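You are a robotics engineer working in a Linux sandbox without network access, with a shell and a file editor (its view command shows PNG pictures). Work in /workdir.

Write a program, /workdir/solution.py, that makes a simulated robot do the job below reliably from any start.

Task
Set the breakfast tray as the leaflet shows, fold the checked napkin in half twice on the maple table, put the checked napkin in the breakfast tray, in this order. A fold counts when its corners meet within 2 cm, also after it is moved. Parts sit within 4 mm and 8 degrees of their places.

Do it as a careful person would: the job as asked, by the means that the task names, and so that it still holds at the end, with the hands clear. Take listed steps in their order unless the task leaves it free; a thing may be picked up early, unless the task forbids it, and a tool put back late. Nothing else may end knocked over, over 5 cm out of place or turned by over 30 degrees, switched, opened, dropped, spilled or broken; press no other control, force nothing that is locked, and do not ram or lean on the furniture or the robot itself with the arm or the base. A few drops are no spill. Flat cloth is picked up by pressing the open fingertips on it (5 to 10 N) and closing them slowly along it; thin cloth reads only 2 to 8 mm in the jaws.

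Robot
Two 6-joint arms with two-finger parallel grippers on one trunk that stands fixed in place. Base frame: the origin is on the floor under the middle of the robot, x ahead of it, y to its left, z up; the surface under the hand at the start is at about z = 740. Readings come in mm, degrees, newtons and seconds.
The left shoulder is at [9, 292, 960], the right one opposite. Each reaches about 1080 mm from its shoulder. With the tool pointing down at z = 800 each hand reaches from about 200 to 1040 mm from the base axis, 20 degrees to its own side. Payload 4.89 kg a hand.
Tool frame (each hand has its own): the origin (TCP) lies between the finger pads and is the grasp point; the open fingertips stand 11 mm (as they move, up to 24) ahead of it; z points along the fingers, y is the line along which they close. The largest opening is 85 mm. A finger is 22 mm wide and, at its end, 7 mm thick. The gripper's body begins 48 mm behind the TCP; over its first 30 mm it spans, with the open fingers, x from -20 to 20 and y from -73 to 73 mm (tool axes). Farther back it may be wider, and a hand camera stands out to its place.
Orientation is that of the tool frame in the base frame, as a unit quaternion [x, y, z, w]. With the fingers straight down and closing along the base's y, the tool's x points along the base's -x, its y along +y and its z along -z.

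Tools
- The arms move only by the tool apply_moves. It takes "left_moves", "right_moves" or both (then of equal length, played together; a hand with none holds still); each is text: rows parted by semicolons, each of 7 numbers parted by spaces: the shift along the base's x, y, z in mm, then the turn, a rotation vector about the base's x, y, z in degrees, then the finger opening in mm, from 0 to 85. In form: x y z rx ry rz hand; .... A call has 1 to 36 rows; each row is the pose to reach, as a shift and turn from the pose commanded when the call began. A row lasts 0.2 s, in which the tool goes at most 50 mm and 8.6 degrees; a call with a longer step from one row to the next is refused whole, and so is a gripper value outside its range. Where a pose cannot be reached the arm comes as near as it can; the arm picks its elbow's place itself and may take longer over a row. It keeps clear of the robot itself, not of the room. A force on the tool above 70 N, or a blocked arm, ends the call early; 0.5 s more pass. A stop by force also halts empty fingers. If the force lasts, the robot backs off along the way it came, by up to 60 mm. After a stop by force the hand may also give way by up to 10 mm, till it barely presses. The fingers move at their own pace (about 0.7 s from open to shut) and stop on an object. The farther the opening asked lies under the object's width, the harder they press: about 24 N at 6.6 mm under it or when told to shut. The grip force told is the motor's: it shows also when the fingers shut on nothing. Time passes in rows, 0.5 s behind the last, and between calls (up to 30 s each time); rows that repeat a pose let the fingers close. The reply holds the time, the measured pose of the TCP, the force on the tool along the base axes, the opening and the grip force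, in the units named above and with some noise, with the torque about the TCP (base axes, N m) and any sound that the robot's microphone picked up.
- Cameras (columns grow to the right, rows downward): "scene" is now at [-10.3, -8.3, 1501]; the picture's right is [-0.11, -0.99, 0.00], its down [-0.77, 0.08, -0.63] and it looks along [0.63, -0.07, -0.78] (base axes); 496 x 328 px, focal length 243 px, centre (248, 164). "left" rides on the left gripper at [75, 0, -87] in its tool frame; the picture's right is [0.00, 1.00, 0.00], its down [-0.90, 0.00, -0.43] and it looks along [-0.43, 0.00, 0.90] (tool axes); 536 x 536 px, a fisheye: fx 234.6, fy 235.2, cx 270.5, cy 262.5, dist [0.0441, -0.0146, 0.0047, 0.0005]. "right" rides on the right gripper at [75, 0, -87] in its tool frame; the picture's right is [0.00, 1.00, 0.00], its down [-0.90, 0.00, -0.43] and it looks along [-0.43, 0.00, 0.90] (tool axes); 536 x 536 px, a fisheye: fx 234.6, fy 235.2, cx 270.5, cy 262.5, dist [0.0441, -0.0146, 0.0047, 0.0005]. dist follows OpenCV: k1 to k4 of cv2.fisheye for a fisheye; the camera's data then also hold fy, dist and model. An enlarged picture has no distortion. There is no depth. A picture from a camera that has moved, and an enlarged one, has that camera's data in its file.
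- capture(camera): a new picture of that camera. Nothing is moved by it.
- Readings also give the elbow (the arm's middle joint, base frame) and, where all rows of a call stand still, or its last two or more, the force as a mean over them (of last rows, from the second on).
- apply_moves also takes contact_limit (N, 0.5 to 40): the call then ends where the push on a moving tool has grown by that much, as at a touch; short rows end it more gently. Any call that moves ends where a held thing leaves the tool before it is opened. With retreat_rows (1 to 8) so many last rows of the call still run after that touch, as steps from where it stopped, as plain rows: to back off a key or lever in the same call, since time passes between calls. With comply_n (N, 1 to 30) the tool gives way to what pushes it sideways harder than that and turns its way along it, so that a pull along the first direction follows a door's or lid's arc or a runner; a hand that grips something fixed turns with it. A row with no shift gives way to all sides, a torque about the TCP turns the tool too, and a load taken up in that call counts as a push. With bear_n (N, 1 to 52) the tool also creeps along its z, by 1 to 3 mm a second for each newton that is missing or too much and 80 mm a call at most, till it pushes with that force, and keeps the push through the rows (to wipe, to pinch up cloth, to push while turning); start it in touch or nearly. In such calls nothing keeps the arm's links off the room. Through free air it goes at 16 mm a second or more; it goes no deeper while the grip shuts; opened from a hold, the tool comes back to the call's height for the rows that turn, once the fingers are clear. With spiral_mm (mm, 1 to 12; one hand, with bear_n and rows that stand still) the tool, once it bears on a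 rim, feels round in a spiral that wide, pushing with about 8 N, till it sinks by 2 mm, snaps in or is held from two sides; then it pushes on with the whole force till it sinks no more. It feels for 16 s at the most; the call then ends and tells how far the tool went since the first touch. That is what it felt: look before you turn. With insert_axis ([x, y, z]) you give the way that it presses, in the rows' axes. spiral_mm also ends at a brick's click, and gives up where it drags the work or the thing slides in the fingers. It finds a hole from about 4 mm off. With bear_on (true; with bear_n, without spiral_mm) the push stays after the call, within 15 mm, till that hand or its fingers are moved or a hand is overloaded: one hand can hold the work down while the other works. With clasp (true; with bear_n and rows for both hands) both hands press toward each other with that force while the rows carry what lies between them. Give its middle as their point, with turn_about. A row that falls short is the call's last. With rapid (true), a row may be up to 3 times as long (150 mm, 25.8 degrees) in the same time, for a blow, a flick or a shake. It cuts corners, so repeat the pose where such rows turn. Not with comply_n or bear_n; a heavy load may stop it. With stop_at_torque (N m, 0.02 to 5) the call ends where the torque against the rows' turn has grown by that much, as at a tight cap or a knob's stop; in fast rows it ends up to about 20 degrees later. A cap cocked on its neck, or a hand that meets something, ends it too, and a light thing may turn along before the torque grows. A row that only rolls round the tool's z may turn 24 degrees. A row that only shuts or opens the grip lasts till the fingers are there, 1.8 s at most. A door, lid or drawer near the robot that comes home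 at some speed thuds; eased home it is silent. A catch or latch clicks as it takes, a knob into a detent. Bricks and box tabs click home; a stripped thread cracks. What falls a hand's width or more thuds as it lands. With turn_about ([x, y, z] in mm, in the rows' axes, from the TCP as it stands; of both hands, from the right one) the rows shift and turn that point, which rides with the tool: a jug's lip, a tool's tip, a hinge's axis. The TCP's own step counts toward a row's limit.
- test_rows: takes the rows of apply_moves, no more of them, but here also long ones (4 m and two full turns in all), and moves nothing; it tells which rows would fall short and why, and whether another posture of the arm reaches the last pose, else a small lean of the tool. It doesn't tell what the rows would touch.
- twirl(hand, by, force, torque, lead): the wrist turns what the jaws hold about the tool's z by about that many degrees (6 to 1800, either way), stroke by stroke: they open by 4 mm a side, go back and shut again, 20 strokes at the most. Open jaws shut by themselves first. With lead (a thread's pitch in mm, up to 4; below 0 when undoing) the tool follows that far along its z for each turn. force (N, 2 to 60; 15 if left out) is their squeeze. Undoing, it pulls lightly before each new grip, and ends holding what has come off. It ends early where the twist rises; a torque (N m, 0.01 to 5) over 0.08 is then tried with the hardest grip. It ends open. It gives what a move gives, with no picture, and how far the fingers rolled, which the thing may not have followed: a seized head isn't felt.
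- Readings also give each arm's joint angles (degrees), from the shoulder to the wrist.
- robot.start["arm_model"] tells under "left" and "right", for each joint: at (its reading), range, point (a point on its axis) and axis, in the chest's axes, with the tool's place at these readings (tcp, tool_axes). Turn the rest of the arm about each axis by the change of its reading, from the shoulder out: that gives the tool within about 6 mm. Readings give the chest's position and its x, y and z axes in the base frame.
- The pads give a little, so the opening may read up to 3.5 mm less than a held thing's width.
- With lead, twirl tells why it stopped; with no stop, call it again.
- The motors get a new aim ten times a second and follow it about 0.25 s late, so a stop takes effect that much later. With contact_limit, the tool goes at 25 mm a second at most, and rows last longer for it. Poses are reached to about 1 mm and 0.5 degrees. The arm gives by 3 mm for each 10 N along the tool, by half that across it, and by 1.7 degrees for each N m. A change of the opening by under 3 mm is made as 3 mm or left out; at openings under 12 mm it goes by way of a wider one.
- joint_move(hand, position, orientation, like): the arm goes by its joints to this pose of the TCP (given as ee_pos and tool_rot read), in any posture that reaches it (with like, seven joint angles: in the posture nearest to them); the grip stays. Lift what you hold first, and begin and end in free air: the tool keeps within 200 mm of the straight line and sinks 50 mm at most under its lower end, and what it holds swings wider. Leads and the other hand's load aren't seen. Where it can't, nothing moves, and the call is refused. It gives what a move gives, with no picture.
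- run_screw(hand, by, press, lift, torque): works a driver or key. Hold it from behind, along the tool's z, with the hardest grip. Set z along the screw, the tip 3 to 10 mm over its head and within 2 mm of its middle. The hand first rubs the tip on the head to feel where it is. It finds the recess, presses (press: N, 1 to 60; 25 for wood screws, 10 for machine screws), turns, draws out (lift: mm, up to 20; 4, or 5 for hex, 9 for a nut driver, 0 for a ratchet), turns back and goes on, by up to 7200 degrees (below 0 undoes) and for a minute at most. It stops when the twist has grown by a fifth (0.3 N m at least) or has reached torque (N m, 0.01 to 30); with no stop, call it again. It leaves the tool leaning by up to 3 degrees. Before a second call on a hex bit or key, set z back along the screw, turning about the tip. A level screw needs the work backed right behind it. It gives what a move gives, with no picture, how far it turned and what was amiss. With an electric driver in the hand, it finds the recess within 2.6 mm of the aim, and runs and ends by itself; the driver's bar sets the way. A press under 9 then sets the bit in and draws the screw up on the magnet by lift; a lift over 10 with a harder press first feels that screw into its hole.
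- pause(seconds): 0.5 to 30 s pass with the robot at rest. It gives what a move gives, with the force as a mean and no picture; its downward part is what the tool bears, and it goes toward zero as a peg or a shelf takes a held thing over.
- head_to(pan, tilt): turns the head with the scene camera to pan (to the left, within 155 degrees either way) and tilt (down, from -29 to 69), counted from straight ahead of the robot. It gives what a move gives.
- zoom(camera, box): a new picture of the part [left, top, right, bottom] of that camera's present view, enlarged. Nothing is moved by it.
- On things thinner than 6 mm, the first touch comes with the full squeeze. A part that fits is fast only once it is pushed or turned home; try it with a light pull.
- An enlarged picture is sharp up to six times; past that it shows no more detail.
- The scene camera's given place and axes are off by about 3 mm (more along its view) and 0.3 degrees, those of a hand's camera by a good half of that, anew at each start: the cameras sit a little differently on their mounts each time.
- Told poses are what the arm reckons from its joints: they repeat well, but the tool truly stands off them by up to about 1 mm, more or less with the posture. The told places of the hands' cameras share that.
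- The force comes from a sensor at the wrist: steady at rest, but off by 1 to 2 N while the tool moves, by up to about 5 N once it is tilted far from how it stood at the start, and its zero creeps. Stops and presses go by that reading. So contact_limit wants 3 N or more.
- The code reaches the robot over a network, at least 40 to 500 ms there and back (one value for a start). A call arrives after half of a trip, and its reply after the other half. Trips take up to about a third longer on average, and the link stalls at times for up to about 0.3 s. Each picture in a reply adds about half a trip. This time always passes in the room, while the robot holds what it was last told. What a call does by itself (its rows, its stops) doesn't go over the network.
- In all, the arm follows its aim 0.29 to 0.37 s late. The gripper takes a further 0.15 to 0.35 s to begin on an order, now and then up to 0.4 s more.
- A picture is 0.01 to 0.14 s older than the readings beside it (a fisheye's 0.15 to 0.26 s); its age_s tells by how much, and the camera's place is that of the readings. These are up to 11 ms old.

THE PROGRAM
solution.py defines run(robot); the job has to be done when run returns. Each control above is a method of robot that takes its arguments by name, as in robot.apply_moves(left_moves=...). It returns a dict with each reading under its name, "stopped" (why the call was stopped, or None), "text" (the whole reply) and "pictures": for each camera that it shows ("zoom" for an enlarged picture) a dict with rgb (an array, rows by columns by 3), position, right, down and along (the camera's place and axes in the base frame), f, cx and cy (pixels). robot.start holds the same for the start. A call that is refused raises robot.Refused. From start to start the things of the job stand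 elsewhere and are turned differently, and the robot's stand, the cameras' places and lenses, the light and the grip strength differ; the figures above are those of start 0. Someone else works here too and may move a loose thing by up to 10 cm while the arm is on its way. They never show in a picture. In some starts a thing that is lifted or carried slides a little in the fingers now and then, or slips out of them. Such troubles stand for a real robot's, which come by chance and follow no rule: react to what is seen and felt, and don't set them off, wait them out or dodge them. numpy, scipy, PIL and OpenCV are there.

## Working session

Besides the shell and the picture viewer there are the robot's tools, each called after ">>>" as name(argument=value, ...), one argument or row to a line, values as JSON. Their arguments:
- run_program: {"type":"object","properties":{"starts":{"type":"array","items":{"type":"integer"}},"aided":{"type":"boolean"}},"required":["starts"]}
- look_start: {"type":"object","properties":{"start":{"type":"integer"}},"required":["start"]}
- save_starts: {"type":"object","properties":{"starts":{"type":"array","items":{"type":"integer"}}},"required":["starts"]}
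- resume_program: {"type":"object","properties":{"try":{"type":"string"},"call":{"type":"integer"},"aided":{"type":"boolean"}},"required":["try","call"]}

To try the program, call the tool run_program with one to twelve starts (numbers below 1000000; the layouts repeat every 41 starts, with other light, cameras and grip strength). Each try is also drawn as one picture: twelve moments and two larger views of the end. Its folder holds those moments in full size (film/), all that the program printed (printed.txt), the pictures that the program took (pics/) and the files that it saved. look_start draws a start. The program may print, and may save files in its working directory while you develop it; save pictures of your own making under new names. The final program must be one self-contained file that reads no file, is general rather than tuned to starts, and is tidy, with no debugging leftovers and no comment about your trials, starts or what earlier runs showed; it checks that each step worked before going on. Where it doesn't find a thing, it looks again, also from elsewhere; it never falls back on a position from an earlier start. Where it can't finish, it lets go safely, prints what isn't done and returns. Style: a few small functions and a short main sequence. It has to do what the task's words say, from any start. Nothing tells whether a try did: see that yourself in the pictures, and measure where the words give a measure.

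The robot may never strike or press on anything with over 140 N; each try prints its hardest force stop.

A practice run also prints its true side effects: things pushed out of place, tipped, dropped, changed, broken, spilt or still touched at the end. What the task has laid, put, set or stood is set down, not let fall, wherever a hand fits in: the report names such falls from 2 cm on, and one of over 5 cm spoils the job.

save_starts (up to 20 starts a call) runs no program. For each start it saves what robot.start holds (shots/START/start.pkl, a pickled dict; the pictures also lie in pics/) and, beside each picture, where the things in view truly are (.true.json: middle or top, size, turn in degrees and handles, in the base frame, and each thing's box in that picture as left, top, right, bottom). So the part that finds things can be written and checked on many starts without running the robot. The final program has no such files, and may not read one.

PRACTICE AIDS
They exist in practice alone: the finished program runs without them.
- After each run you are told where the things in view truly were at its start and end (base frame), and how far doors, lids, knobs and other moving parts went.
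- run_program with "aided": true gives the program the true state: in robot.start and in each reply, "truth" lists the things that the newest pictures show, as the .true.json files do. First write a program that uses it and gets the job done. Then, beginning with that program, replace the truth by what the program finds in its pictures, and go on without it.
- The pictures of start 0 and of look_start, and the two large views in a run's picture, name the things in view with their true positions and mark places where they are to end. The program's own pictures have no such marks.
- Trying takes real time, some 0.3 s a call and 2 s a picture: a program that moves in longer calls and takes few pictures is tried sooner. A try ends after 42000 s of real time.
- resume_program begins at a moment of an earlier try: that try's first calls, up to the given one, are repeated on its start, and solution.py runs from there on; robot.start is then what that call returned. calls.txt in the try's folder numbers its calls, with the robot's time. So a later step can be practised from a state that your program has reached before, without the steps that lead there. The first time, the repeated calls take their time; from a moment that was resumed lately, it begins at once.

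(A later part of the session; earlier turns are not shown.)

```bash
cd /workdir; cat src/d_act.py
```

```text
# ---------------------------------------------------------------- handling the napkin

GAPE = 42.0             # opening at the start of a pinch
REACH = GAPE / 2 + 7    # a pinch is centred this far inside the hem, so both fingertips stand on the cloth
MARGIN = 15.0           # and this far from the corner beside it
SPINE = 8.0             # or this far from a crease, so the fingers take the crease itself
NEAREST = 113.0         # least distance between the two hands
HANG = 300.0            # height from which the napkin hangs free
JUT = {'left': 24.0, 'right': 28.0}     # how far the folded napkin stands out over the table's edge to be gripped
SCOOP = 50.0            # the fingers come at it there this far turned to their hand's own side
ASIDE = 118.0           # and at least this far from the middle, where the arm has room
SINGLE = 2.8            # one pinched layer reads less than this
PRESS = 4.0             # force with which fingertips smooth or slide the cloth


@dataclass
class Hold:
    """Two pinches on one border, in the order that has the cloth on the left.

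    Each is a place and the border's direction there. `corners` holds, in the same order,
    the napkin's corner at each pinch, or None.
    """
    places: tuple
    directions: tuple
    corners: tuple
    merit: float

    @property
    def span(self):
        return dist(*self.places)

    @property
    def turn(self):
        """Heading from the border into the cloth."""
        return float(wrap(bearing(self.places[0] - self.places[1]) - 90, 360))

    @property
    def promise(self):
        skew = max(abs(wrap(bearing(way) - self.turn - 90, 180)) for way in self.directions)
        return self.merit - 0.2 * abs(self.turn) - skew - sum(corner.flaw for corner in self.corners if corner)

    def feasible(self, cloth, bench):
        return all(bench.free(place, perp(along)) and cloth.covers(place + np.outer((-10, 20), perp(along))).all()
                   for place, along in zip(self.places, self.directions))


def grip_place(corner, along, inward):
    """Where a corner is pinched, by its side `along`."""
    return corner.tip + (MARGIN + 0.7 * max(0.0, corner.flaw - 5)) * along + REACH * inward


def side_holds(cloth):
    """Holds at both ends of a whole side."""
    return [Hold((grip_place(a, a.first, a.second), grip_place(b, b.second, b.first)), (a.first, -b.second), (a, b), 400)
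            for a, b in permutations(cloth.corners, 2)
            if SIDE - 45 < dist(a.tip, b.tip) < SIDE + 12
            and min(unit(b.tip - a.tip) @ a.first, unit(a.tip - b.tip) @ b.second) > 0.92
            and not cloth.covers(np.linspace(a.tip, b.tip, 20) - 20 * perp(unit(b.tip - a.tip))).any()]


def corner_holds(cloth):
    """Holds at a corner, or else at the end of a hem, and at a place of the outline half a side away."""
    ends = [(corner, way, 200 if corner.flaw < WHOLE else 170) for corner in cloth.corners for way in (1, -1)]
    for hem in cloth.hems if cloth.openness > 0.4 else ():
        ends += [(Corner(tip, first, 20), way, dist(tip, cloth.centre) - 100)
                 for tip, first, way in ((hem.start, hem.along, 1), (hem.end, perp(hem.along), -1)) if hem.length > 135]
    ring, found = cloth.outline, []
    tangents = np.roll(ring, -6, 0) - np.roll(ring, 6, 0)
    for corner, way, merit in ends:
        along, inward = (corner.first, corner.second)[::way]
        offsets = (ring - corner.tip) @ (along + 1j * inward)
        angles, place = np.angle(offsets, deg=True), grip_place(corner, along, inward)
        for k in np.flatnonzero((-10 < angles) & (angles < 30) & (np.abs(np.abs(offsets) - 145) < 25))[::3]:
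            border = unit(tangents[k])
            other = ring[k] + REACH * perp(border)
            if way * border @ along > 0.8 and 108 < dist(place, other) < 150:
                found.append(Hold((place, other)[::way], (way * along, border)[::way], (corner, None)[::way],
                                  merit - 2 * abs(angles[k]) - abs(dist(place, other) - 138) / 2))
    return found


def tips(cloth, bench):
    """Places to lift the napkin by with one hand: how promising each is, and the way into the cloth from it."""
    options = [(dist(c.tip, cloth.centre) + 110 - 4 * c.flaw, c.tip + 45 * c.inward, c.inward) for c in cloth.corners]
    ring = cloth.outline
    for tip, before, after in zip(ring[::3], np.roll(ring, 12, 0)[::3], np.roll(ring, -12, 0)[::3]):
        inward = perp(unit(after - before))
        if cloth.covers(tip + 45 * inward):
            options.append((dist(tip, cloth.centre) + ((before + after) - 2 * tip) @ inward - 50, tip + 30 * inward, inward))
    return [(promise, spot, inward) for promise, spot, inward in options
            if bench.free(spot, inward) and dist(spot, ARM_BASE['right']) < 890]


def look_down(rig, xy, half=230):
    """Look at a square of the table with the right hand's camera."""
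    rig.travel(left=pose(PARK['left'], HIGH, 0, 0, 0, 85), right=pose(xy + (50, 0), TABLE + 1.9 * half, 0, 0, 0, 85))
    return see_cloth(rig.tiles('right', xy, half), xy, half)


def fingers_at(xy, height, yaw, tilt=0.0):
    """The way point that has the tips of nearly shut fingers at a height above the table."""
    return aim(np.array([*xy, TABLE + height]), TOUCH - TABLE, yaw, tilt)


def abreast(middle, span, height, turn=0.0):
    """Way points for two hands that hold a border, cameras outward. They lean apart where the wrists would meet."""
    tilt = max(0.0, NEAREST + 120 * np.sin(np.radians(turn)) ** 2 - span) / 9
    side = heading(turn + 90) * span / 2
    return {'left': fingers_at(middle + side, height, turn - 90, tilt),
            'right': fingers_at(middle - side, height, turn + 90, tilt)}


def together(steps):
    return {hand: [step[hand] for step in steps] for hand in steps[0]}


def raised(ways, height, grip=KEEP):
    return {hand: np.r_[way[:2], way[2] + height, way[3:6], grip] for hand, way in ways.items()}


def stroke(rig, drifts, start, end, force):
    """Let a push on the table build up, then move the fingers at an even pace.

    Each hand drifts by its vector for each millimetre of opening. The slight rocking keeps the rows at their normal length.
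    """
    def row(hand, opening, rock):
        way = rig.pose(hand)
        return pose(way[:2] + drifts[hand] * (opening - start), way[2] + finger_length(opening) - finger_length(start),
                    way[3] + 0.6 * rock, grip=opening)

    openings = [start, start, *np.linspace(start, end, int(abs(end - start) / 5) + 1)]
    rig.move(bear_n=force, **{hand: [row(hand, gap, k % 2 == 0) for k, gap in enumerate(openings)] for hand in drifts})


def pinch(rig, ways, clearance, force):
    """Press open fingertips on the cloth and close them."""
    rig.move(**together([raised(ways, 45, GAPE), raised(ways, clearance)]))
    rig.move(contact_limit=4, **raised(ways, -13))
    stroke(rig, dict.fromkeys(ways, 0), GAPE, 0, force)


def unpinch(rig, hands):
    """Undo a pinch: the fingertips press lightly and draw the ridge flat as they open."""
    rig.move(contact_limit=3, **{hand: pose(z=TOUCH - 8) for hand in hands})
    stroke(rig, dict.fromkeys(hands, 0), 0, GAPE, PRESS)
    rig.move(step=30, **{hand: pose(z=TOUCH + 70) for hand in hands})


def smooth(rig, corners):
    """Stroke curled corners flat: one finger of a hand pins the cloth, the other wipes out over the tip."""
    ways = {}
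    for hand, corner in corners.items():
        spot = corner.tip + 52 * corner.inward
        ways[hand] = fingers_at(spot, 0, easy_yaw(hand, spot, bearing(corner.inward) + 90))
    rig.travel(**raised(ways, 70, 0))
    rig.move(**raised(ways, 14))
    rig.move(contact_limit=3, **raised(ways, -8))
    stroke(rig, {hand: -corner.inward / 2 for hand, corner in corners.items()}, 0, 56, PRESS)
    rig.move(step=30, **{hand: pose(z=TOUCH + 70) for hand in ways})


def let_go(rig, hands):
    rig.move(**{hand: pose(grip=GAPE) for hand in hands})
    rig.move(step=30, **{hand: pose(z=TOUCH + 110) for hand in hands})


def holding(rig):
    return [hand for hand in HANDS if rig.grip[hand] < 1 and rig.width(hand) > 0.8]


def grasp(rig, ways):
    """Pinch till every hand feels cloth."""
    missed = ways
    for force in (7, 10, 10):
        pinch(rig, missed, 9, force)
        missed = {hand: way for hand, way in missed.items() if hand not in holding(rig)}
        if not missed:
            return True
        unpinch(rig, missed)
    return False


def trail_out(rig, lane, hand, side):
    """Trail the napkin along the table from the place that one hand holds; it starts on the given side."""
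    other = HANDS[hand == 'left']
    start, end = (lane + (130, y * side) for y in (210, -210))
    rig.insist(**{hand: pose(z=TOUCH + 300), other: [pose(z=HIGH, grip=85), pose(PARK[other], HIGH, 0, 0, 0)]})
    rig.insist(**{hand: [fingers_at(start, 350, 0), pose(), fingers_at(end, 10, 0)]})
    unpinch(rig, [hand])


def lift_by_tip(rig, lane, options):
    """Trail the napkin out with the right hand, by the best of some places where the fingers get a single layer."""
    if not options:
        raise Trouble('the napkin lies where the fingers cannot get at it')
    for spare in (2, 1, 0):
        _, spot, inward = max(options, key=lambda option: option[0])
        options = [option for option in options if dist(option[1], spot) > 70]
        yaw = easy_yaw('right', spot, bearing(inward) - 90)
        ways = {'right': fingers_at(spot, 0, yaw)}
        rig.travel(**raised(ways, 150, GAPE))
        pinch(rig, ways, 24, 7)
        if holding(rig) and (rig.width('right') < SINGLE or not spare or not options):
            return trail_out(rig, lane, 'right', np.sign(inward @ heading(yaw + 90)))
        let_go(rig, ['right'])
        if not options:
            break


def approach(rig, hold):
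    """How both hands can stand over a hold, turned its way or the opposite way, and the way points to it."""
    middle = np.mean(hold.places, 0)
    for turn, order in ((hold.turn, (0, 1)), (wrap(hold.turn + 180, 360), (1, 0))):
        ways = abreast(middle, hold.span, 0, turn)
        for hand, k in zip(HANDS, order):
            ways[hand][3] += wrap(bearing(hold.directions[k]) - ways[hand][3], 180)
        steps = [abreast(middle, 340, 220), abreast(middle, 290, 190, turn), raised(ways, 110, GAPE), ways]
        if abs(turn) < 105 and rig.reaches(**together(steps)):
            return turn, steps
    return None


def lay_sideways(rig, lane, hold, turn):
    """Trail the napkin along the front edge with the held corner in front, so that a whole side comes to lie there."""
    side = 1 if hold.corners[0] else -1
    final = 85 * side * (1 if turn == hold.turn else -1)
    middle, depth = np.mean(hold.places, 0), lane[0] + 60 + hold.span / 2
    start, end = (np.array([depth, side * y - 40 * np.sign(final)]) for y in (190, -190))
    rig.insist(**together([abreast(middle, hold.span, 250, turn)]
                          + [abreast(middle + k * (start - middle), hold.span, 335, turn + k * (0.8 * final - turn))
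                             for k in (0, 0.2, 0.4, 0.6, 0.8, 1, 1, 1)]))
    rig.insist(step=30, **abreast(end, hold.span, 10, final))
    unpinch(rig, holding(rig))


def hoist(rig, lane, hold, turn):
    """Lift the napkin by a side till it hangs and draw the hands apart till the side is taut; tells their distance."""
    start, end = np.mean(hold.places, 0), lane + (80, 0)
    taut = SIDE - sum(abs((place - corner.tip) @ way) for place, way, corner in zip(hold.places, hold.directions, hold.corners))
    span = taut if taut < hold.span + 10 else hold.span
    rig.insist(**together([abreast(start + k * (end - start), hold.span + k * (span - hold.span),
                                   130 + k * (HANG - 130), turn * (1 - k)) for k in np.linspace(0, 1, 5)]))
    if span < taut and len(holding(rig)) == 2:
        if rig.move(step=2.5, contact_limit=4, **abreast(end, taut, HANG)):
            return dist(rig.position('left'), rig.position('right')) - 6
    return taut


def draw_on(rig, lane, stance, depth):
    """Draw the lower half of the hanging napkin onto the table over the front edge, which smooths it."""
    rig.insist(**together([stance(lane + (-10, 0), HANG), stance(lane + (-10, 0), 185)]))
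    rig.insist(step=28, **together([stance(lane + (x, 0), z) for x, z in ((140, 185), (depth, 105))]))


def lay_down(rig, lane, stance):
    """Leave the held border on the napkin, well behind the one that lies in front."""
    rig.insist(step=30, **together([stance(lane + (x, 0), z) for x, z in ((230, 100), (205, 50), (168, 14))]))
    unpinch(rig, HANDS)


def trailing_corners(rig, lane, length, flaw):
    """The two corners that lie on the table, that far apart, while the opposite border is held; the left one first."""
    tips = []
    for hand, first_side in (('left', heading(-90)), ('right', heading(0))):
        guess = lane + (50, SIGN[hand] * length / 2)
        cloth = see_cloth([rig.zoom(hand, guess, 90)], guess, 90)
        corner = cloth and cloth.outer_corner(guess, first_side)
        if not corner or corner.flaw > flaw:
            return None
        tips.append(corner.tip)
    return tips if abs(dist(*tips) - length) < 11 else None


def fold_over(rig, lane, stance, length, depth, flaw):
    """Lay out the hanging napkin and, if it lies true, bring the held corners down on the lying ones; tells where those are."""
    draw_on(rig, lane, stance, depth)
    tips = len(holding(rig)) == 2 and trailing_corners(rig, lane, length, flaw)
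    if not tips:
        return lay_down(rig, lane, stance)
    middle, turn = np.mean(tips, 0), bearing(tips[0] - tips[1]) - 90
    rig.insist(step=20, **together([stance(middle + x * heading(turn), z, turn)
                                    for x, z in ((120, 95), (60, 55), (REACH - 2, 25), (REACH - 2, 10))]))
    return {'left': Corner(tips[0], heading(turn - 90)), 'right': Corner(tips[1], heading(turn))}


def wipe_off(rig, hand, outward):
    """Let go of a corner that is held by its faces and stroke it down."""
    way = rig.pose(hand)
    rig.move(**{hand: pose(grip=16)})
    rig.move(step=12, **{hand: [pose(way[:2] + d * outward, way[2] + z) for d, z in ((24, 2), (38, 20))]})
    rig.move(**{hand: pose(z=way[2] + 100)})


def neat(cloth, length, width, slack):
    """The corners of the napkin if it lies as a rectangle of that size."""
    if cloth is None:
        return None
    corners, stray = cloth.box()
    sides = sorted(dist(corners[k].tip, corners[k + 1].tip) for k in range(2))
    return corners if max(abs(sides[1] - length), abs(sides[0] - width), stray - 3) < slack else None


def slide(rig, spot, yaw, goal, turned):
    """Press two fingertips on the folded napkin and slide it."""
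    ways = {'right': fingers_at(spot, 0, yaw)}
    rig.travel(**raised(ways, 90, 80))
    rig.move(**raised(ways, 4))
    rig.move(contact_limit=3, **raised(ways, -20))
    rig.move(step=12, bear_n=PRESS, right=[pose(spot), pose(spot), pose(goal, yaw=turned)])
    rig.move(step=30, right=pose(z=TOUCH + 60))


def push_to_edge(rig, hand, edge, corners, skew):
    """Slide the folded napkin till the near corner that a hand is to take juts out, with the napkin turned by `skew`.

    Tells where that corner and the one behind it are, and where along x the edge runs.
    """
    side, width, measured = SIGN[hand], None, False
    for _ in range(5):
        inward = max((corner.first for corner in corners), key=lambda way: way[0])
        tips = np.array([corner.tip for corner in corners])
        far, width = tips[np.argmax(tips @ (inward - side * perp(inward)))], width or np.ptp(tips @ inward)
        tip = far - width * inward
        if measured and abs(edge - tip[0] - JUT[hand]) < 4 and side * tip[1] > ASIDE - 10:
            return tip, far, edge
        goal, ahead = np.array([edge - JUT[hand], side * ASIDE]), heading(skew)
        slide(rig, tip + 75 * inward + side * 70 * perp(inward), bearing(inward),
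              goal + 75 * ahead + side * 70 * perp(ahead), skew)
        length = np.ptp(tips @ perp(inward))
        cloth = look_down(rig, goal + 70 * ahead + side * length / 2 * perp(ahead), 60 + length / 2)
        corners = neat(cloth, length, width - 3, 14)
        if not corners:
            break
        edge, measured = see_edge(cloth, edge), True
    return None


def under(hand, xy, height, lean, opening):
    """The way point of a leaning hand that has its lower fingertip at a place."""
    side = SIGN[hand]
    way = pose(xy, TABLE + height, side * (SCOOP - 90), 0, side * lean, opening)
    way[:3] -= attitude(way).apply([0, -side * opening / 2, finger_length(opening)])
    return way


def take_corner(rig, hand, tip, edge):
    """Grip all layers of a jutting corner by their faces; tells where the fingertips are, if they hold it."""
    ahead, spot = heading(SIGN[hand] * SCOOP), np.array([edge - 11.5, tip[1] + SIGN[hand] * 19])
    for lean in (55, 50, 45, 40):
        steps = [under(hand, spot, 110, 0, 75)] + [under(hand, spot - back * ahead, z, lean, 75)
                                                   for back, z in ((20, 50), (42, 10), (42, -30), (14, -34))]
        if rig.reaches(**{hand: steps}):
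            break
    rig.travel(**{hand: steps[:2]})
    rig.move(step=25, **{hand: steps[2:]})
    for _ in range(3):
        rise = [under(hand, spot - (out, 0), z, lean, opening)
                for out, z, opening in [(0, -30, 72), *np.linspace((0, -18, 56), (3, 2, 33), 4)]]
        if not rig.move(contact_limit=4, **{hand: rise}):
            break
        spot = spot - (4, 0)
    spot = spot - (3, 0)
    rig.move(**{hand: [under(hand, spot, 2, lean, opening) for opening in (22, 11, 0)]})
    if hand in holding(rig):
        return spot
    rig.move(step=25, **{hand: [under(hand, spot - 45 * ahead, 10, lean, 40), under(hand, spot, 110, 0, 40)]})
    return None


def lay_in_tray(rig, tray):
    """Trail the hanging napkin across the tray's floor, away from the block; tells where its held corner was left."""
    centre, length, floor = tray.middle, SIDE / 2 ** 0.5 - 27, FLOOR - TABLE
    outward = bearing(centre - ARM_BASE['right'])
    back = min((heading(tray.yaw + a) for a in (45, 135)), key=lambda v: abs(wrap(bearing(v) + 90 - outward, 180)))
    yaw, end = easy_yaw('right', centre, bearing(back) + 90), centre - 70 * back

    def above(share, height):
        return fingers_at(end + share * length * back, floor + height, yaw)

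    rig.insist(step=30, right=[above(1.1, HANG), above(1.1, length + 15), pose(), pose()])
    rig.insist(step=20, right=[above(1.1, length), above(0.3, 0.25 * length), above(0, 9)])
    wipe_off(rig, 'right', -back)
    return end
```

```bash
cd /workdir; cat dev/mk.sh dev/hooks.py dev/clothlog.py dev/e19.py dev/brief.py dev/views.py
```

```text
#!/bin/sh
# usage: mk.sh extra files...   (development build with logging hooks)
cd /workdir; cat src/a_base.py src/b_tray.py src/b2_set.py src/c_see.py src/d_act.py src/e_napkin.py src/f_main.py dev/dbg.py dev/hooks.py "$@" > solution.py; python -m py_compile solution.py


import pickle, time, builtins
LOG = []; T0 = time.time(); TRUTH = {}
def print(*a, **k):
    with open('log.txt', 'a') as f: builtins.print(*a, **k, file=f)
class Spy:
    def __init__(s, robot): s._r = robot; s.start = robot.start; s.Refused = robot.Refused; s.calls = 0; s.latest = []; s.keep(robot.start); s.npics = 0
    def resumed(s):
        s.start = dict(s._r.start); s.start['pictures'] = {c: s.capture(camera=c)['pictures'][c] for c in ('left', 'right', 'scene')}; return s
    def keep(s, r):
        if r.get('pictures') and r.get('truth') is not None: s.latest = r['truth']
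        for t in r.get('truth') or []: TRUTH[t['name'] + ('_top' if 'top' in t else '')] = t
    def __getattr__(s, name):
        def call(**kw):
            r = getattr(s._r, name)(**kw); s.calls += 1; s.keep(r); s.npics += name in ('zoom', 'capture')
            if name == 'apply_moves' and r['stopped'] and 'contact_limit' not in kw: print(f' [STOP call {s.calls}: {str(r["stopped"])[:70]}]', end='')
            if name == 'test_rows' and 'fall short' in r['text']: print(' [short:', r['text'][:110].replace('hand would fall short', '').replace('\n', ' '), ']', end='')
            return r
        return call
def note(rig, tag, **kw):
    N = TRUTH.get('checked napkin')
    LOG.append(dict(tag=tag, call=rig.robot.calls, npics=rig.robot.npics, t=rig.reply['time_s'], N=N, pose={h: rig.pose(h) for h in HANDS}, w={h: rig.width(h) for h in HANDS}, **kw))
    pickle.dump(LOG, open('log.pkl', 'wb')); return N
def snap_tips(rig, hand, tag):
    rig.zoom(hand, rig.position(hand)[:2], 60, rig.position(hand)[2] - 20); note(rig, tag, hand=hand)
_see = see_cloth; VIEWS = []
def see_cloth(pictures, centre, half, **kw):
    c = _see(pictures, centre, half, **kw)
    name = f'v{len(VIEWS):02d}.png'; VIEWS.append(name)
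    cv2.imwrite(name, draw(c, TRUTH.get('checked napkin'), name=name[:3], top=c.top if c else Top(pictures, centre, half, **kw))[:, :, ::-1])
    return c
def gaps(N):
    C = np.array(N['own_corners']); return [round(dist(C[i], C[j])) for i, j in ((0, 1), (1, 2), (2, 3), (3, 0), (0, 2), (1, 3))]
def true_bench():
    tb, b = TRUTH['maple table_top']['top'], TRUTH['breakfast tray']; g = TRUTH.get('grey side tray', dict(centre=[tb[0] + 15, tb[1] + 228], yaw=-90))
    return Bench(np.array([tb[0] - 400, tb[1]]), Tray(np.array(b['centre'][:2]), b['yaw']), Tray(np.array(g['centre'][:2]), g['yaw'], (280, 330)))
def stage(rig, tag, **kw):
    N = note(rig, tag, view=len(VIEWS) - 1, **kw); print(f'\n{tag} v{len(VIEWS) - 1} call {rig.robot.calls} t {rig.reply["time_s"]:.0f} real {time.time() - T0:.0f} open {N["lies_open"]} top {N["top_z"] - 740:.0f}', gaps(N), end=''); return N

def report(rig, tag, xy, half):
    cloth = look_down(rig, xy, half); N = stage(rig, tag)
    if cloth: C, stray = cloth.box(); print(' box', [round(dist(C[k].tip, C[k - 1].tip)) for k in range(2)], f'stray {stray:.0f} z', (np.array(N['own_corners'])[:, 2] - 740).round().astype(int).tolist(), end='')
    return cloth
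def spy(name, after, before=None):
    f = globals()[name]
    def g(*a, **k):
        if before: before(*a, **k)
        r = f(*a, **k); after(r, *a, **k); return r
    globals()[name] = g
def rel(origin): return str((np.array(TRUTH['checked napkin']['own_corners']) - [*origin, 740]).round().astype(int).tolist()).replace(' ', '')
def widths(rig): return [rig.width(h) for h in HANDS]
def truth(rig, tag, xy, z=760, camera='scene'):
    rig.zoom(camera, xy, 120 if camera == 'scene' else 70, z); N = note(rig, tag); C = np.array(N['own_corners'])
    print(f'\n {tag} t {rig.reply["time_s"]:.0f} w', widths(rig), gaps(N), rel(C.mean(0)[:2]), 'at', C.mean(0)[:2].round(), end='')
def _look(r, rig, xy, half=230):
    stage(rig, 'look' if half > 220 else 'check')
    if r: 
        C, stray = r.box(); print(f' a {r.openness:.2f} box', [round(dist(C[k].tip, C[k - 1].tip)) for k in range(2)], f'stray {stray:.0f}', end='')
        if stray < 20: print('', rel(np.mean(TRUTH['checked napkin']['own_corners'], 0)[:2]), end='')
    if rig.reply['time_s'] > LIMIT[0]: raise Enough
LIMIT = [1e9]
spy('look_down', _look)
spy('pinch', lambda r, rig, ways, *a: print(' pinch', [rig.width(h) for h in ways], end=''))
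def _hold(hold, turn): return f' hold {hold.span:.0f} p{hold.promise:.0f} flaws {[c and round(c.flaw) for c in hold.corners]} turn {hold.turn:.0f}/{turn:.0f}'
spy('hoist', lambda r, rig, lane, hold, turn: print(_hold(hold, turn), f'>{r:.0f} w', widths(rig), end=''))
spy('lay_sideways', lambda r, rig, lane, hold, turn: print(_hold(hold, turn), 'LAY', end=''))
spy('trail_out', lambda r, rig, lane, hand, side: print(' trail', hand, end=''))
spy('unpinch', lambda *a: None, lambda rig, hands: print(' un', [rig.width(h) for h in hands], end=''))
spy('trailing_corners', lambda r, rig, lane, span, flaw: (stage(rig, 'half'), print(' w', widths(rig), 'seen', r and [(c - lane).round().tolist() for c in r], 'true', rel(lane), end='')))
def close_ups(rig, tag, corners):
    for hand, c in corners.items(): truth(rig, tag + '-' + hand[0], c.tip + 20 * c.inward, 750, hand) if hand == list(corners)[0] else (rig.zoom(hand, c.tip + 20 * c.inward, 70, 750), note(rig, tag + '-' + hand[0]))
def _origin(corners): return list(corners.values())[0].tip
spy('fold_over', lambda r, rig, *a: r and (close_ups(rig, 'held', r), print(' from', _origin(r).round(), end='')))
_stroke = stroke; SMOOTH = []
def stroke(rig, drifts, start, end, force):
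    if SMOOTH: close_ups(rig, 'pre', SMOOTH[0])
    _stroke(rig, drifts, start, end, force)
spy('smooth', lambda r, rig, corners: close_ups(rig, 'post', SMOOTH.pop()), lambda rig, corners: SMOOTH.append(corners))
spy('push_to_edge', lambda r, *a: r and print(' tip', r[0].round(), f'edge {r[2] - TRUTH["maple table_top"]["top"][0] + 400:.0f}', rel(r[0]), end=''))
spy('take_corner', lambda r, rig, hand, tip, edge: truth(rig, 'scooped', tip, 745, hand))
spy('fold_and_stow', lambda r, rig, bench, *a, **k: print(' STOWED off', ((np.array(TRUTH['checked napkin']['centre'][:2]) - bench.tray.middle) @ np.array([heading(bench.tray.yaw), heading(bench.tray.yaw + 90)]).T).round(), end=''))
class Enough(Exception): pass
def run(robot):
    rig = Rig(Spy(robot)); LIMIT[0] = 430
    try:
        bench, pictures = find_bench(rig); spreader = Spreader(rig, bench)
        clear_heap(rig, bench, spreader, pictures)
        fold_and_stow(rig, bench, spreader); park(rig); print('\nDONE', end='')
    except Exception as e:
        import traceback; print('\nEND', traceback.format_exc()[-900:] if not isinstance(e, (Trouble, Enough)) else repr(e)); let_go_safely(rig)
    print(' t', rig.reply['time_s'], 'real', round(time.time() - T0))
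import sys,re; sys.path.insert(0,'dev'); from util import *
# usage: brief.py RUN [starts] : the logs, shortened
for d in runs(sys.argv[1]):
    s=d.split('start')[1]
    if sys.argv[2:] and s not in sys.argv[2:]: continue
    t=open(d+'/log.txt').read(); t=re.sub(r' call \d+| real \d+| open [\d.]+ top \d+| box \[.*?\] stray \d+| at \[.*?\]| from \[.*?\]','',t); t=t.replace(', ',',').replace('None','-').replace('.0,',',').replace('.0]',']')
    t=re.sub(r'(look v\d+ t \d+) \[[\d,]+\]( a [\d.]+ (pinch|\[short))',r'\1\2',t); t=re.sub(r' \[short:.*?\]',' SHORT',t)
    print('=====',s,t)
import sys; sys.path.insert(0,'dev')
from util import *
# usage: views.py RUNNO size cols tags(comma) [starts...]  : the top views of those stages, a row a start ('+' before the tags: no row breaks)
no,S,cols,tags=sys.argv[1],int(sys.argv[2]),int(sys.argv[3]),sys.argv[4]; only=sys.argv[5:]; ims=[]
for d in runs(no):
    s=d.split('start')[1]
    if only and s not in only or not os.path.exists(d+'/log.pkl'): continue
    row=[label(cv2.resize(cv2.imread(f"{d}/v{l['view']:02d}.png")[:,:,::-1],(S,S),interpolation=cv2.INTER_AREA),f"     {s} {l['tag']}") for l in pickle.load(open(d+'/log.pkl','rb')) if l['tag'] in tags.strip('+').split(',') and 'view' in l]
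    ims+=row+[np.zeros((S,S,3),np.uint8)]*(-len(row)%cols if tags[0]!='+' else 0)
save(ims,cols)
```

```bash
cd /workdir; python dev/brief.py 025 6 16 20 22 25 30 33 | cut -c1-230 | head -150; python dev/views.py 025 200 10 look 6 16 20 22 25 30 33
```

```text
===== 6 
check v1 t 10 [122,28,187,150,138,173] a 0.24 pinch [3] pinch [0] pinch [3.3] un [3.3] trail right
look v2 t 63 [178,163,135,157,287,65] a 0.38
look v3 t 66 a 0.38 pinch [3.3,4.1] un [3.3,3.7] hold 149 p119 flaws [-,8] turn -161/19 LAY
look v4 t 98 a 0.49 pinch [1.9,1.9] un [1.5,1.5] hold 133 p168 flaws [-,2] turn 88/88 LAY
look v5 t 133 a 0.66 pinch [1.9,2.2] un [1.9,2.2] hold 142 p130 flaws [-,18] turn 3/3 LAY
look v6 t 166 [253,136,275,254,310,335] a 0.74
 pre-l t 172 w [0,85.1] [253,136,275,254,310,335] [[-107,-133,11],[-87,119,9],[48,135,1],[147,-121,13]]
 post-l t 178 w [55.9,85.1] [271,149,276,265,310,364] [[-109,-136,11],[-98,134,9],[51,128,2],[156,-126,15]]
look v7 t 180 a 0.81 pinch [1.9,3] hold 256 p384 flaws [12,4] turn 0/0 >258 w [1.9,3] un [1.9,3]
look v8 t 211 [276,104,290,77,295,299] a 0.60 [[40,-136,12],[50,140,2],[-54,143,4],[-36,-146,1]] pinch [2.2,1.9] hold 257 p387 flaws [2,6] turn 3/3 >263 w [2.2,1.9]
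half v9 t 232 [280,189,291,191,353,333] w [2.2,1.9] seen - true [[40,-152,1],[36,128,8],[206,146,89],[208,-145,90]] un [2.2,1.9]
look v10 t 242 [280,128,290,130,322,303] a 0.66 [[-63,-146,1],[-65,134,8],[62,151,2],[67,-139,2]]
 pre-l t 249 w [0,85.1] [280,128,290,130,322,303] [[-63,-146,1],[-65,134,8],[62,151,2],[67,-139,2]]
 post-l t 255 w [55.9,85.1] [284,127,291,130,322,307] [[-56,-150,1],[-72,133,8],[54,153,2],[74,-137,2]]
look v11 t 257 [284,127,291,130,322,307] a 0.66 [[-56,-150,1],[-72,133,8],[54,153,2],[74,-137,2]] pinch [1.9,2.2] hold 259 p382 flaws [10,6] turn 5/5 >258 w [1.9,1.9] un [1.9,1.9]
look v12 t 288 [281,121,291,114,315,303] a 0.66 [[56,-144,3],[60,137,12],[-60,149,1],[-58,-142,1]] pinch [2.2,1.9] hold 262 p388 flaws [3,5] turn 0/0 >263 w [2.2,1.9]
half v13 t 310 [279,189,294,196,354,335] w [2.2,1.9] seen - true [[34,-150,1],[38,129,6],[206,146,91],[208,-148,91]] un [2.2,1.9]
look v14 t 320 [279,126,296,123,324,302] a 0.65 [[-64,-144,1],[-60,135,6],[66,153,1],[58,-143,2]]
 pre-l t 327 w [0,85.1] [278,126,296,123,324,301] [[-65,-144,1],[-59,134,6],[65,153,1],[58,-143,2]]
 post-l t 332 w [56.2,85.1] [284,125,295,123,324,306] [[-58,-149,1],[-66,135,6],[58,154,2],[66,-141,2]]
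look v15 t 334 [284,125,295,123,324,306] a 0.65 [[-58,-149,1],[-66,135,6],[58,154,2],[66,-141,2]] pinch [2.2,2.2] hold 260 p383 flaws [12,5] turn 4/4 >258 w [2.2,1.9] un [2.2,1.9]
look v16 t 365 [281,111,296,108,314,304] a 0.66 [[60,-141,3],[48,140,10],[-62,148,1],[-48,-148,1]] pinch [1.9,1.9] hold 265 p389 flaws [3,4] turn 3/3 >263 w [1.9,1.9]
half v17 t 386 [282,186,296,197,354,340] w [1.9,1.9] seen - true [[32,-148,1],[38,134,9],[206,147,91],[208,-149,90]] un [1.9,1.9]
look v18 t 396 [284,114,295,135,318,312] a 0.66 [[-65,-145,1],[-59,139,9],[54,150,4],[70,-145,2]]
 pre-l t 403 w [0,84.7] [284,114,295,135,318,312] [[-65,-145,1],[-59,139,9],[54,150,4],[70,-145,2]]
 post-l t 408 w [55.9,84.7] [287,114,295,130,319,313] [[-55,-149,1],[-66,138,9],[47,153,4],[75,-141,2]]
look v19 t 411 [287,114,295,130,319,313] a 0.66 [[-55,-149,1],[-66,138,9],[47,153,4],[75,-141,2]] pinch [1.9,1.9] hold 262 p386 flaws [10,4] turn 4/4 >260 w [1.9,1.5]
half v21 t 433 [282,205,295,200,358,347] w [1.9,1.5] seen [[31,145],[34,-144]] true [[212,-147,95],[208,135,104],[30,147,2],[34,-148,1]]
 held-l t 437 w [1.9,1.5] [280,29,295,25,294,284] [[15,-142,1],[10,138,10],[-15,150,2],[-10,-145,1]] un [1.9,1.5]
 pre-l t 449 w [0,0] [278,18,296,10,291,284] [[7,-140,7],[2,138,7],[-10,150,2],[1,-146,1]]
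 post-l t 455 w [56.2,55.5] [286,15,298,6,295,289] [[2,-144,1],[1,142,7],[-10,150,1],[7,-148,1]]
look v22 t 458 [286,15,298,6,295,289] a 0.51 [[2,-144,1],[1,142,7],[-10,150,1],[7,-148,1]]
END Enough()
 t 462.2

===== 16 
check v1 t 14 [118,15,199,173,110,192] a 0.24 pinch [6.5] pinch [9.6] pinch [6.8] un [3.7] trail right
look v2 t 74 [177,140,127,158,250,29] a 0.32
look v3 t 78 a 0.32 pinch [3.7] pinch [5.6] pinch [5.9] un [1.9] trail right
look v4 t 138 a 0.41 pinch [6.8,1.9] [STOP: stopped in row 4 (left hand): the held thing left the tool; the comman]
look v5 t 163 a 0.42 pinch [5.3,3.1] [STOP: stopped in row 4 (left hand): the held thing left the tool; the comman]
look v6 t 186 a 0.36 pinch [1.9] un [1.9] trail right
look v7 t 216 a 0.62 pinch [1.9,5.9] un [1.9,1.9] hold 134 p21 flaws [20,-] turn -27/-27 LAY
look v8 t 255 a 0.85 pinch [1.9,1.9] un [1.9,1.9] hold 135 p173 flaws [-,4] turn 85/85 LAY
look v9 t 296 [162,136,149,214,242,217] a 0.50 [[-93,101,1],[65,71,17],[85,-63,4],[-56,-109,15]]
look v10 t 300 a 0.58 pinch [1.9,11.2] un [1.9,10.8] hold 141 p132 flaws [-,14] turn 6/6 LAY
look v11 t 337 [243,220,258,176,312,323] a 0.67 [[78,123,1],[118,-116,20],[-100,-132,2],[-96,125,23]]
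look v12 t 342 a 0.79 pinch [0] pinch [4.7] pinch [6.5] un [1.9] trail right
look v13 t 401 a 0.43 pinch [5.6] pinch [8.4] pinch [4] un [2.8] trail right
look v14 t 461 [227,131,188,85,129,303] a 0.64
END Enough()
 t 466.9

===== 20 
check v1 t 10 [107,50,210,148,154,168] a 0.27 pinch [5.2] pinch [1.9] un [1.9] trail right
look v2 t 49 [115,277,215,226,392,127] a 0.39
look v3 t 52 a 0.39 pinch [1.5] un [1.5] trail right
look v4 t 78 a 0.35 pinch [1.5] un [1.5] trail right
look v5 t 103 a 0.43 pinch [8.5,7] un [3,1.5] hold 108 p-45 flaws [20,-] turn 27/27 LAY
look v6 t 134 a 0.32 pinch [1.9] un [1.9] trail right
look v7 t 160 a 0.42 pinch [4.8,1.9] un [1.9,1.9] hold 128 p-2 flaws [20,-] turn -179/1 LAY
look v8 t 192 a 0.31 pinch [4.1,3] un [1.9,2.2] hold 132 p179 flaws [3,-] turn -53/-53 LAY
look v9 t 225 a 0.41 pinch [5.9,3] un [3,3] hold 113 p-45 flaws [-,20] turn 2/2 LAY
look v10 t 256 [192,150,178,189,319,34] a 0.19
look v11 t 258 a 0.30 pinch [4.4] pinch [3.7] pinch [3.3] un [2.2] trail right
look v12 t 307 a 0.30 pinch [2.2,4.8] un [2.2,1.9] hold 138 p172 flaws [1,-] turn -60/-60 LAY
look v13 t 340 a 0.78 pinch [5.9,3.3] un [1.9,1.5] hold 138 p170 flaws [4,-] turn -81/-81 LAY
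look v14 t 374 a 0.79 pinch [1.9,1.9] un [1.9,1.9] hold 138 p139 flaws [8,-] turn -9/-9 LAY
look v15 t 405 a 0.69 pinch [1.9] un [1.9] trail right
look v16 t 430 [244,197,182,184,102,379] a 0.68
END Enough()
 t 434.6

===== 22 
check v1 t 9 [116,20,155,156,106,140] a 0.21 pinch [8.7] pinch [4.2] un [4.2] trail right
look v2 t 49 [106,202,129,175,243,199] a 0.37
look v3 t 52 [106,202,129,175,243,199] a 0.36
look v4 t 54 [106,202,129,175,243,199] a 0.37
look v5 t 57 a 0.36 pinch [4.9,1.9] un [2.3,1.9] hold 121 p130 flaws [2,-] turn 180/-0 LAY
look v6 t 88 a 0.43 pinch [1.5,1.9] un [1.5,1.9] hold 139 p138 flaws [-,2] turn -19/-19 LAY
look v7 t 119 [188,251,233,276,335,337] a 0.55 [[105,-129,11],[-83,-133,3],[-126,114,8],[105,147,1]]
look v8 t 122 [188,251,233,276,335,337] a 0.68 [[105,-129,11],[-83,-133,3],[-126,114,8],[105,147,1]] pinch [1.5,0] un [0] pinch [0] un [0] pinch [0] un [0]
look v9 t 168 [175,258,244,285,341,341] a 0.55 [[92,-139,11],[-84,-130,2],[-126,124,9],[118,145,1]]
look v10 t 171 [175,258,244,285,341,341] a 0.68 [[92,-139,11],[-84,-130,2],[-126,124,9],[118,145,1]] pinch [1.9,0] un [0] pinch [0] un [0] pinch [3.4] un [1.9,1.9] hold 135 p190 flaws [-,1] turn 8/8 LAY
look v11 t 225 [205,122,265,208,282,283] a 0.53
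look v12 t 228 a 0.64 pinch [2.3,1.9] un [1.9,1.9] hold 137 p194 flaws [-,3] turn 1/1 LAY
look v13 t 259 [233,179,149,249,292,272] a 0.56 [[-95,144,4],[124,64,1],[60,-103,1],[-89,-105,1]]
look v14 t 262 [233,179,149,249,292,272] a 0.64
 pre-l t 268 w [0,85.1] [236,179,149,258,299,272] [[-94,151,6],[124,62,1],[60,-105,1],[-89,-107,1]]
 post-l t 273 w [56.6,85.1] [255,185,158,285,329,282] [[-108,166,4],[126,64,1],[70,-112,1],[-88,-118,1]]
look v15 t 276 [255,185,158,285,329,282] a 0.56
look v16 t 279 a 0.71 pinch [6.8,1.5] hold 261 p384 flaws [3,6] turn 4/4 >262 w [1.5,1.5]
half v17 t 300 [197,284,185,279,357,323] w [1.5,1.5] seen - true [[209,144,96],[37,131,1],[35,-153,3],[198,-135,88]] un [1.5,1.5]
look v18 t 310 [121,284,110,269,315,284] a 0.69 [[64,141,2],[-57,135,1],[-58,-149,3],[50,-128,1]]
 pre-l t 317 w [0,84.7] [121,284,110,269,315,284] [[64,141,2],[-57,135,1],[-58,-149,3],[50,-128,1]]
 post-l t 322 w [56.2,84.7] [123,292,109,269,314,292] [[61,141,2],[-62,140,1],[-53,-152,3],[53,-128,1]]
look v19 t 325 [123,292,109,269,314,292] a 0.71 [[61,141,2],[-62,140,1],[-53,-152,3],[53,-128,1]] pinch [1.9,1.9] hold 266 p389 flaws [5,3] turn 3/3 >263 w [1.9,1.9]
half v21 t 345 [197,288,193,285,351,342] w [1.9,1.9] seen [[31,147],[24,-139]] true [[30,148,1],[206,143,90],[201,-145,92],[31,-137,1]]
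 held-l t 349 w [1.9,1.9] [20,289,8,285,289,286] [[-8,144,1],[12,144,1],[2,-146,2],[-5,-142,1]] un [1.9,1.9]
 pre-l t 361 w [0,0] [3,290,12,288,289,289] [[-1,144,1],[2,145,1],[-6,-145,7],[4,-144,1]]
 post-l t 367 w [56.2,55.5] [2,296,12,296,297,295] [[0,148,1],[-2,148,1],[-5,-148,0],[7,-148,1]]
look v22 t 370 [2,296,12,296,297,295] a 0.50 [[0,148,1],[-2,148,1],[-5,-148,0],[7,-148,1]] pinch [1.5,1.9] hold 264 p350 flaws [2,10] turn 179/-1 >260 w [1.5,1.9] un [1.5,1.9]
look v23 t 400 [34,291,75,294,322,261] a 0.34 [[-4,161,1],[-10,128,1],[42,-158,5],[-28,-132,1]] pinch [1.5] un [1.5] trail right
look v24 t 426 a 0.58 pinch [1.9,1.5] un [1.9,1.5] hold 132 p156 flaws [3,-] turn 2/2 LAY
look v25 t 458 [231,189,94,140,142,278] a 0.52
END Enough()
 t 461.6

===== 25 
check v1 t 8 [102,26,161,167,98,136] a 0.22 pinch [4.8] pinch [8] pinch [2.5] un [2.5] trail right
look v2 t 54 [165,53,133,77,144,175] a 0.35
look v3 t 57 [165,53,133,77,144,175] a 0.35
look v4 t 59 [165,53,133,77,144,175] a 0.35
look v5 t 60 a 0.35 pinch [4.5] pinch [1.5] un [1.5] trail right
look v6 t 95 [232,263,149,151,71,382] a 0.48
look v7 t 97 a 0.48 pinch [2,3.2] un [2,2.5] hold 130 p144 flaws [2,-] turn -27/-27 LAY
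look v8 t 125 [119,204,139,270,258,277] a 0.39 [[-18,141,9],[85,86,31],[35,-111,14],[-103,-115,1]] pinch [5.2,1.5] [STOP: stopped in row 3 (left hand): the held thing left the tool; the comman]
look v9 t 142 a 0.33 pinch [5.5] pinch [5.5] pinch [2.5] un [2.5] trail right
look v10 t 189 a 0.49 pinch [8,2] un [8,2] hold 128 p151 flaws [4,-] turn 144/-36 LAY
look v11 t 218 a 0.65 pinch [1.5,2] un [1.5,2] hold 133 p183 flaws [-,2] turn 6/6 LAY
look v12 t 246 [281,206,183,176,260,330] a 0.47
look v13 t 248 [281,206,183,176,260,330] a 0.61
 pre-r t 253 w [85.2,0] [282,206,183,179,262,330] [[-79,-126,14],[-106,154,1],[85,78,1],[99,-104,11]]
 post-r t 258 w [85.2,56.5] [293,221,197,207,308,335] [[-91,-145,11],[-117,147,1],[98,98,4],[111,-99,2]]
look v14 t 260 [293,221,197,207,308,335] a 0.57
look v15 t 262 a 0.67 pinch [2,2] hold 259 p386 flaws [3,3] turn 4/4 >263 w [2,2]
half v16 t 280 [292,191,272,187,331,347] w [2,2] seen - true [[197,-149,99],[203,143,91],[36,123,1],[38,-149,1]] un [2,2]
look v17 t 289 [285,102,273,102,288,306] a 0.65 [[52,-138,10],[50,148,3],[-51,132,1],[-50,-142,1]]
 pre-l t 295 w [0,85.2] [285,102,275,102,290,306] [[52,-138,10],[50,147,3],[-51,133,1],[-50,-142,1]]
 post-l t 300 w [56,85.2] [286,103,284,102,300,305] [[62,-137,10],[39,148,3],[-63,136,-2],[-39,-147,1]]
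look v18 t 302 [286,103,284,102,300,305] a 0.66 [[62,-137,10],[39,148,3],[-63,136,-2],[-39,-147,1]] pinch [1.5,2] un [2,2] hold 127 p173 flaws [-,4] turn 6/6 LAY
look v19 t 330 [181,226,127,260,264,304] a 0.49
look v20 t 331 a 0.63 pinch [1.5,2] un [1.5,2] hold 140 p192 flaws [-,3] turn 1/1 LAY
look v21 t 360 [278,150,163,171,284,248] a 0.50
look v22 t 362 a 0.68 pinch [2,2] hold 243 p386 flaws [4,2] turn 7/7 >251 w [1.5,2]
half v23 t 381 [285,178,277,188,337,334] w [1.5,2] seen - true [[209,143,98],[197,-142,97],[39,-136,15],[48,141,1]] un [1.5,2]
look v24 t 390 [285,98,280,95,298,300] a 0.64 [[60,137,2],[36,-147,4],[-60,-135,14],[-36,144,1]]
 pre-r t 396 w [85.2,0] [285,98,279,95,297,300] [[60,137,2],[36,-147,4],[-60,-134,15],[-36,144,1]]
 post-r t 400 w [85.2,56] [284,100,285,91,300,299] [[68,133,2],[26,-148,3],[-72,-133,13],[-22,147,1]]
look v25 t 403 [284,100,285,91,300,299] a 0.65 [[68,133,2],[26,-148,3],[-72,-133,13],[-22,147,1]] pinch [2,1.5] un [2,1.5] hold 135 p178 flaws [7,-] turn -10/-10 LAY
look v26 t 431 [132,198,189,264,250,305] a 0.65
END Enough()
 t 434.7

===== 30 
check v1 t 10 [116,30,186,174,118,157] a 0.22 pinch [4.1] pinch [2] un [2] trail right
look v2 t 46 [27,108,213,254,82,268] a 0.37
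look v3 t 49 a 0.37 pinch [5.2] pinch [6.4] pinch [4.1] un [2] trail right
look v4 t 100 a 0.39 pinch [4.3,4.3] un [2,1.7] hold 127 p164 flaws [-,1] turn 112/-68 LAY
```

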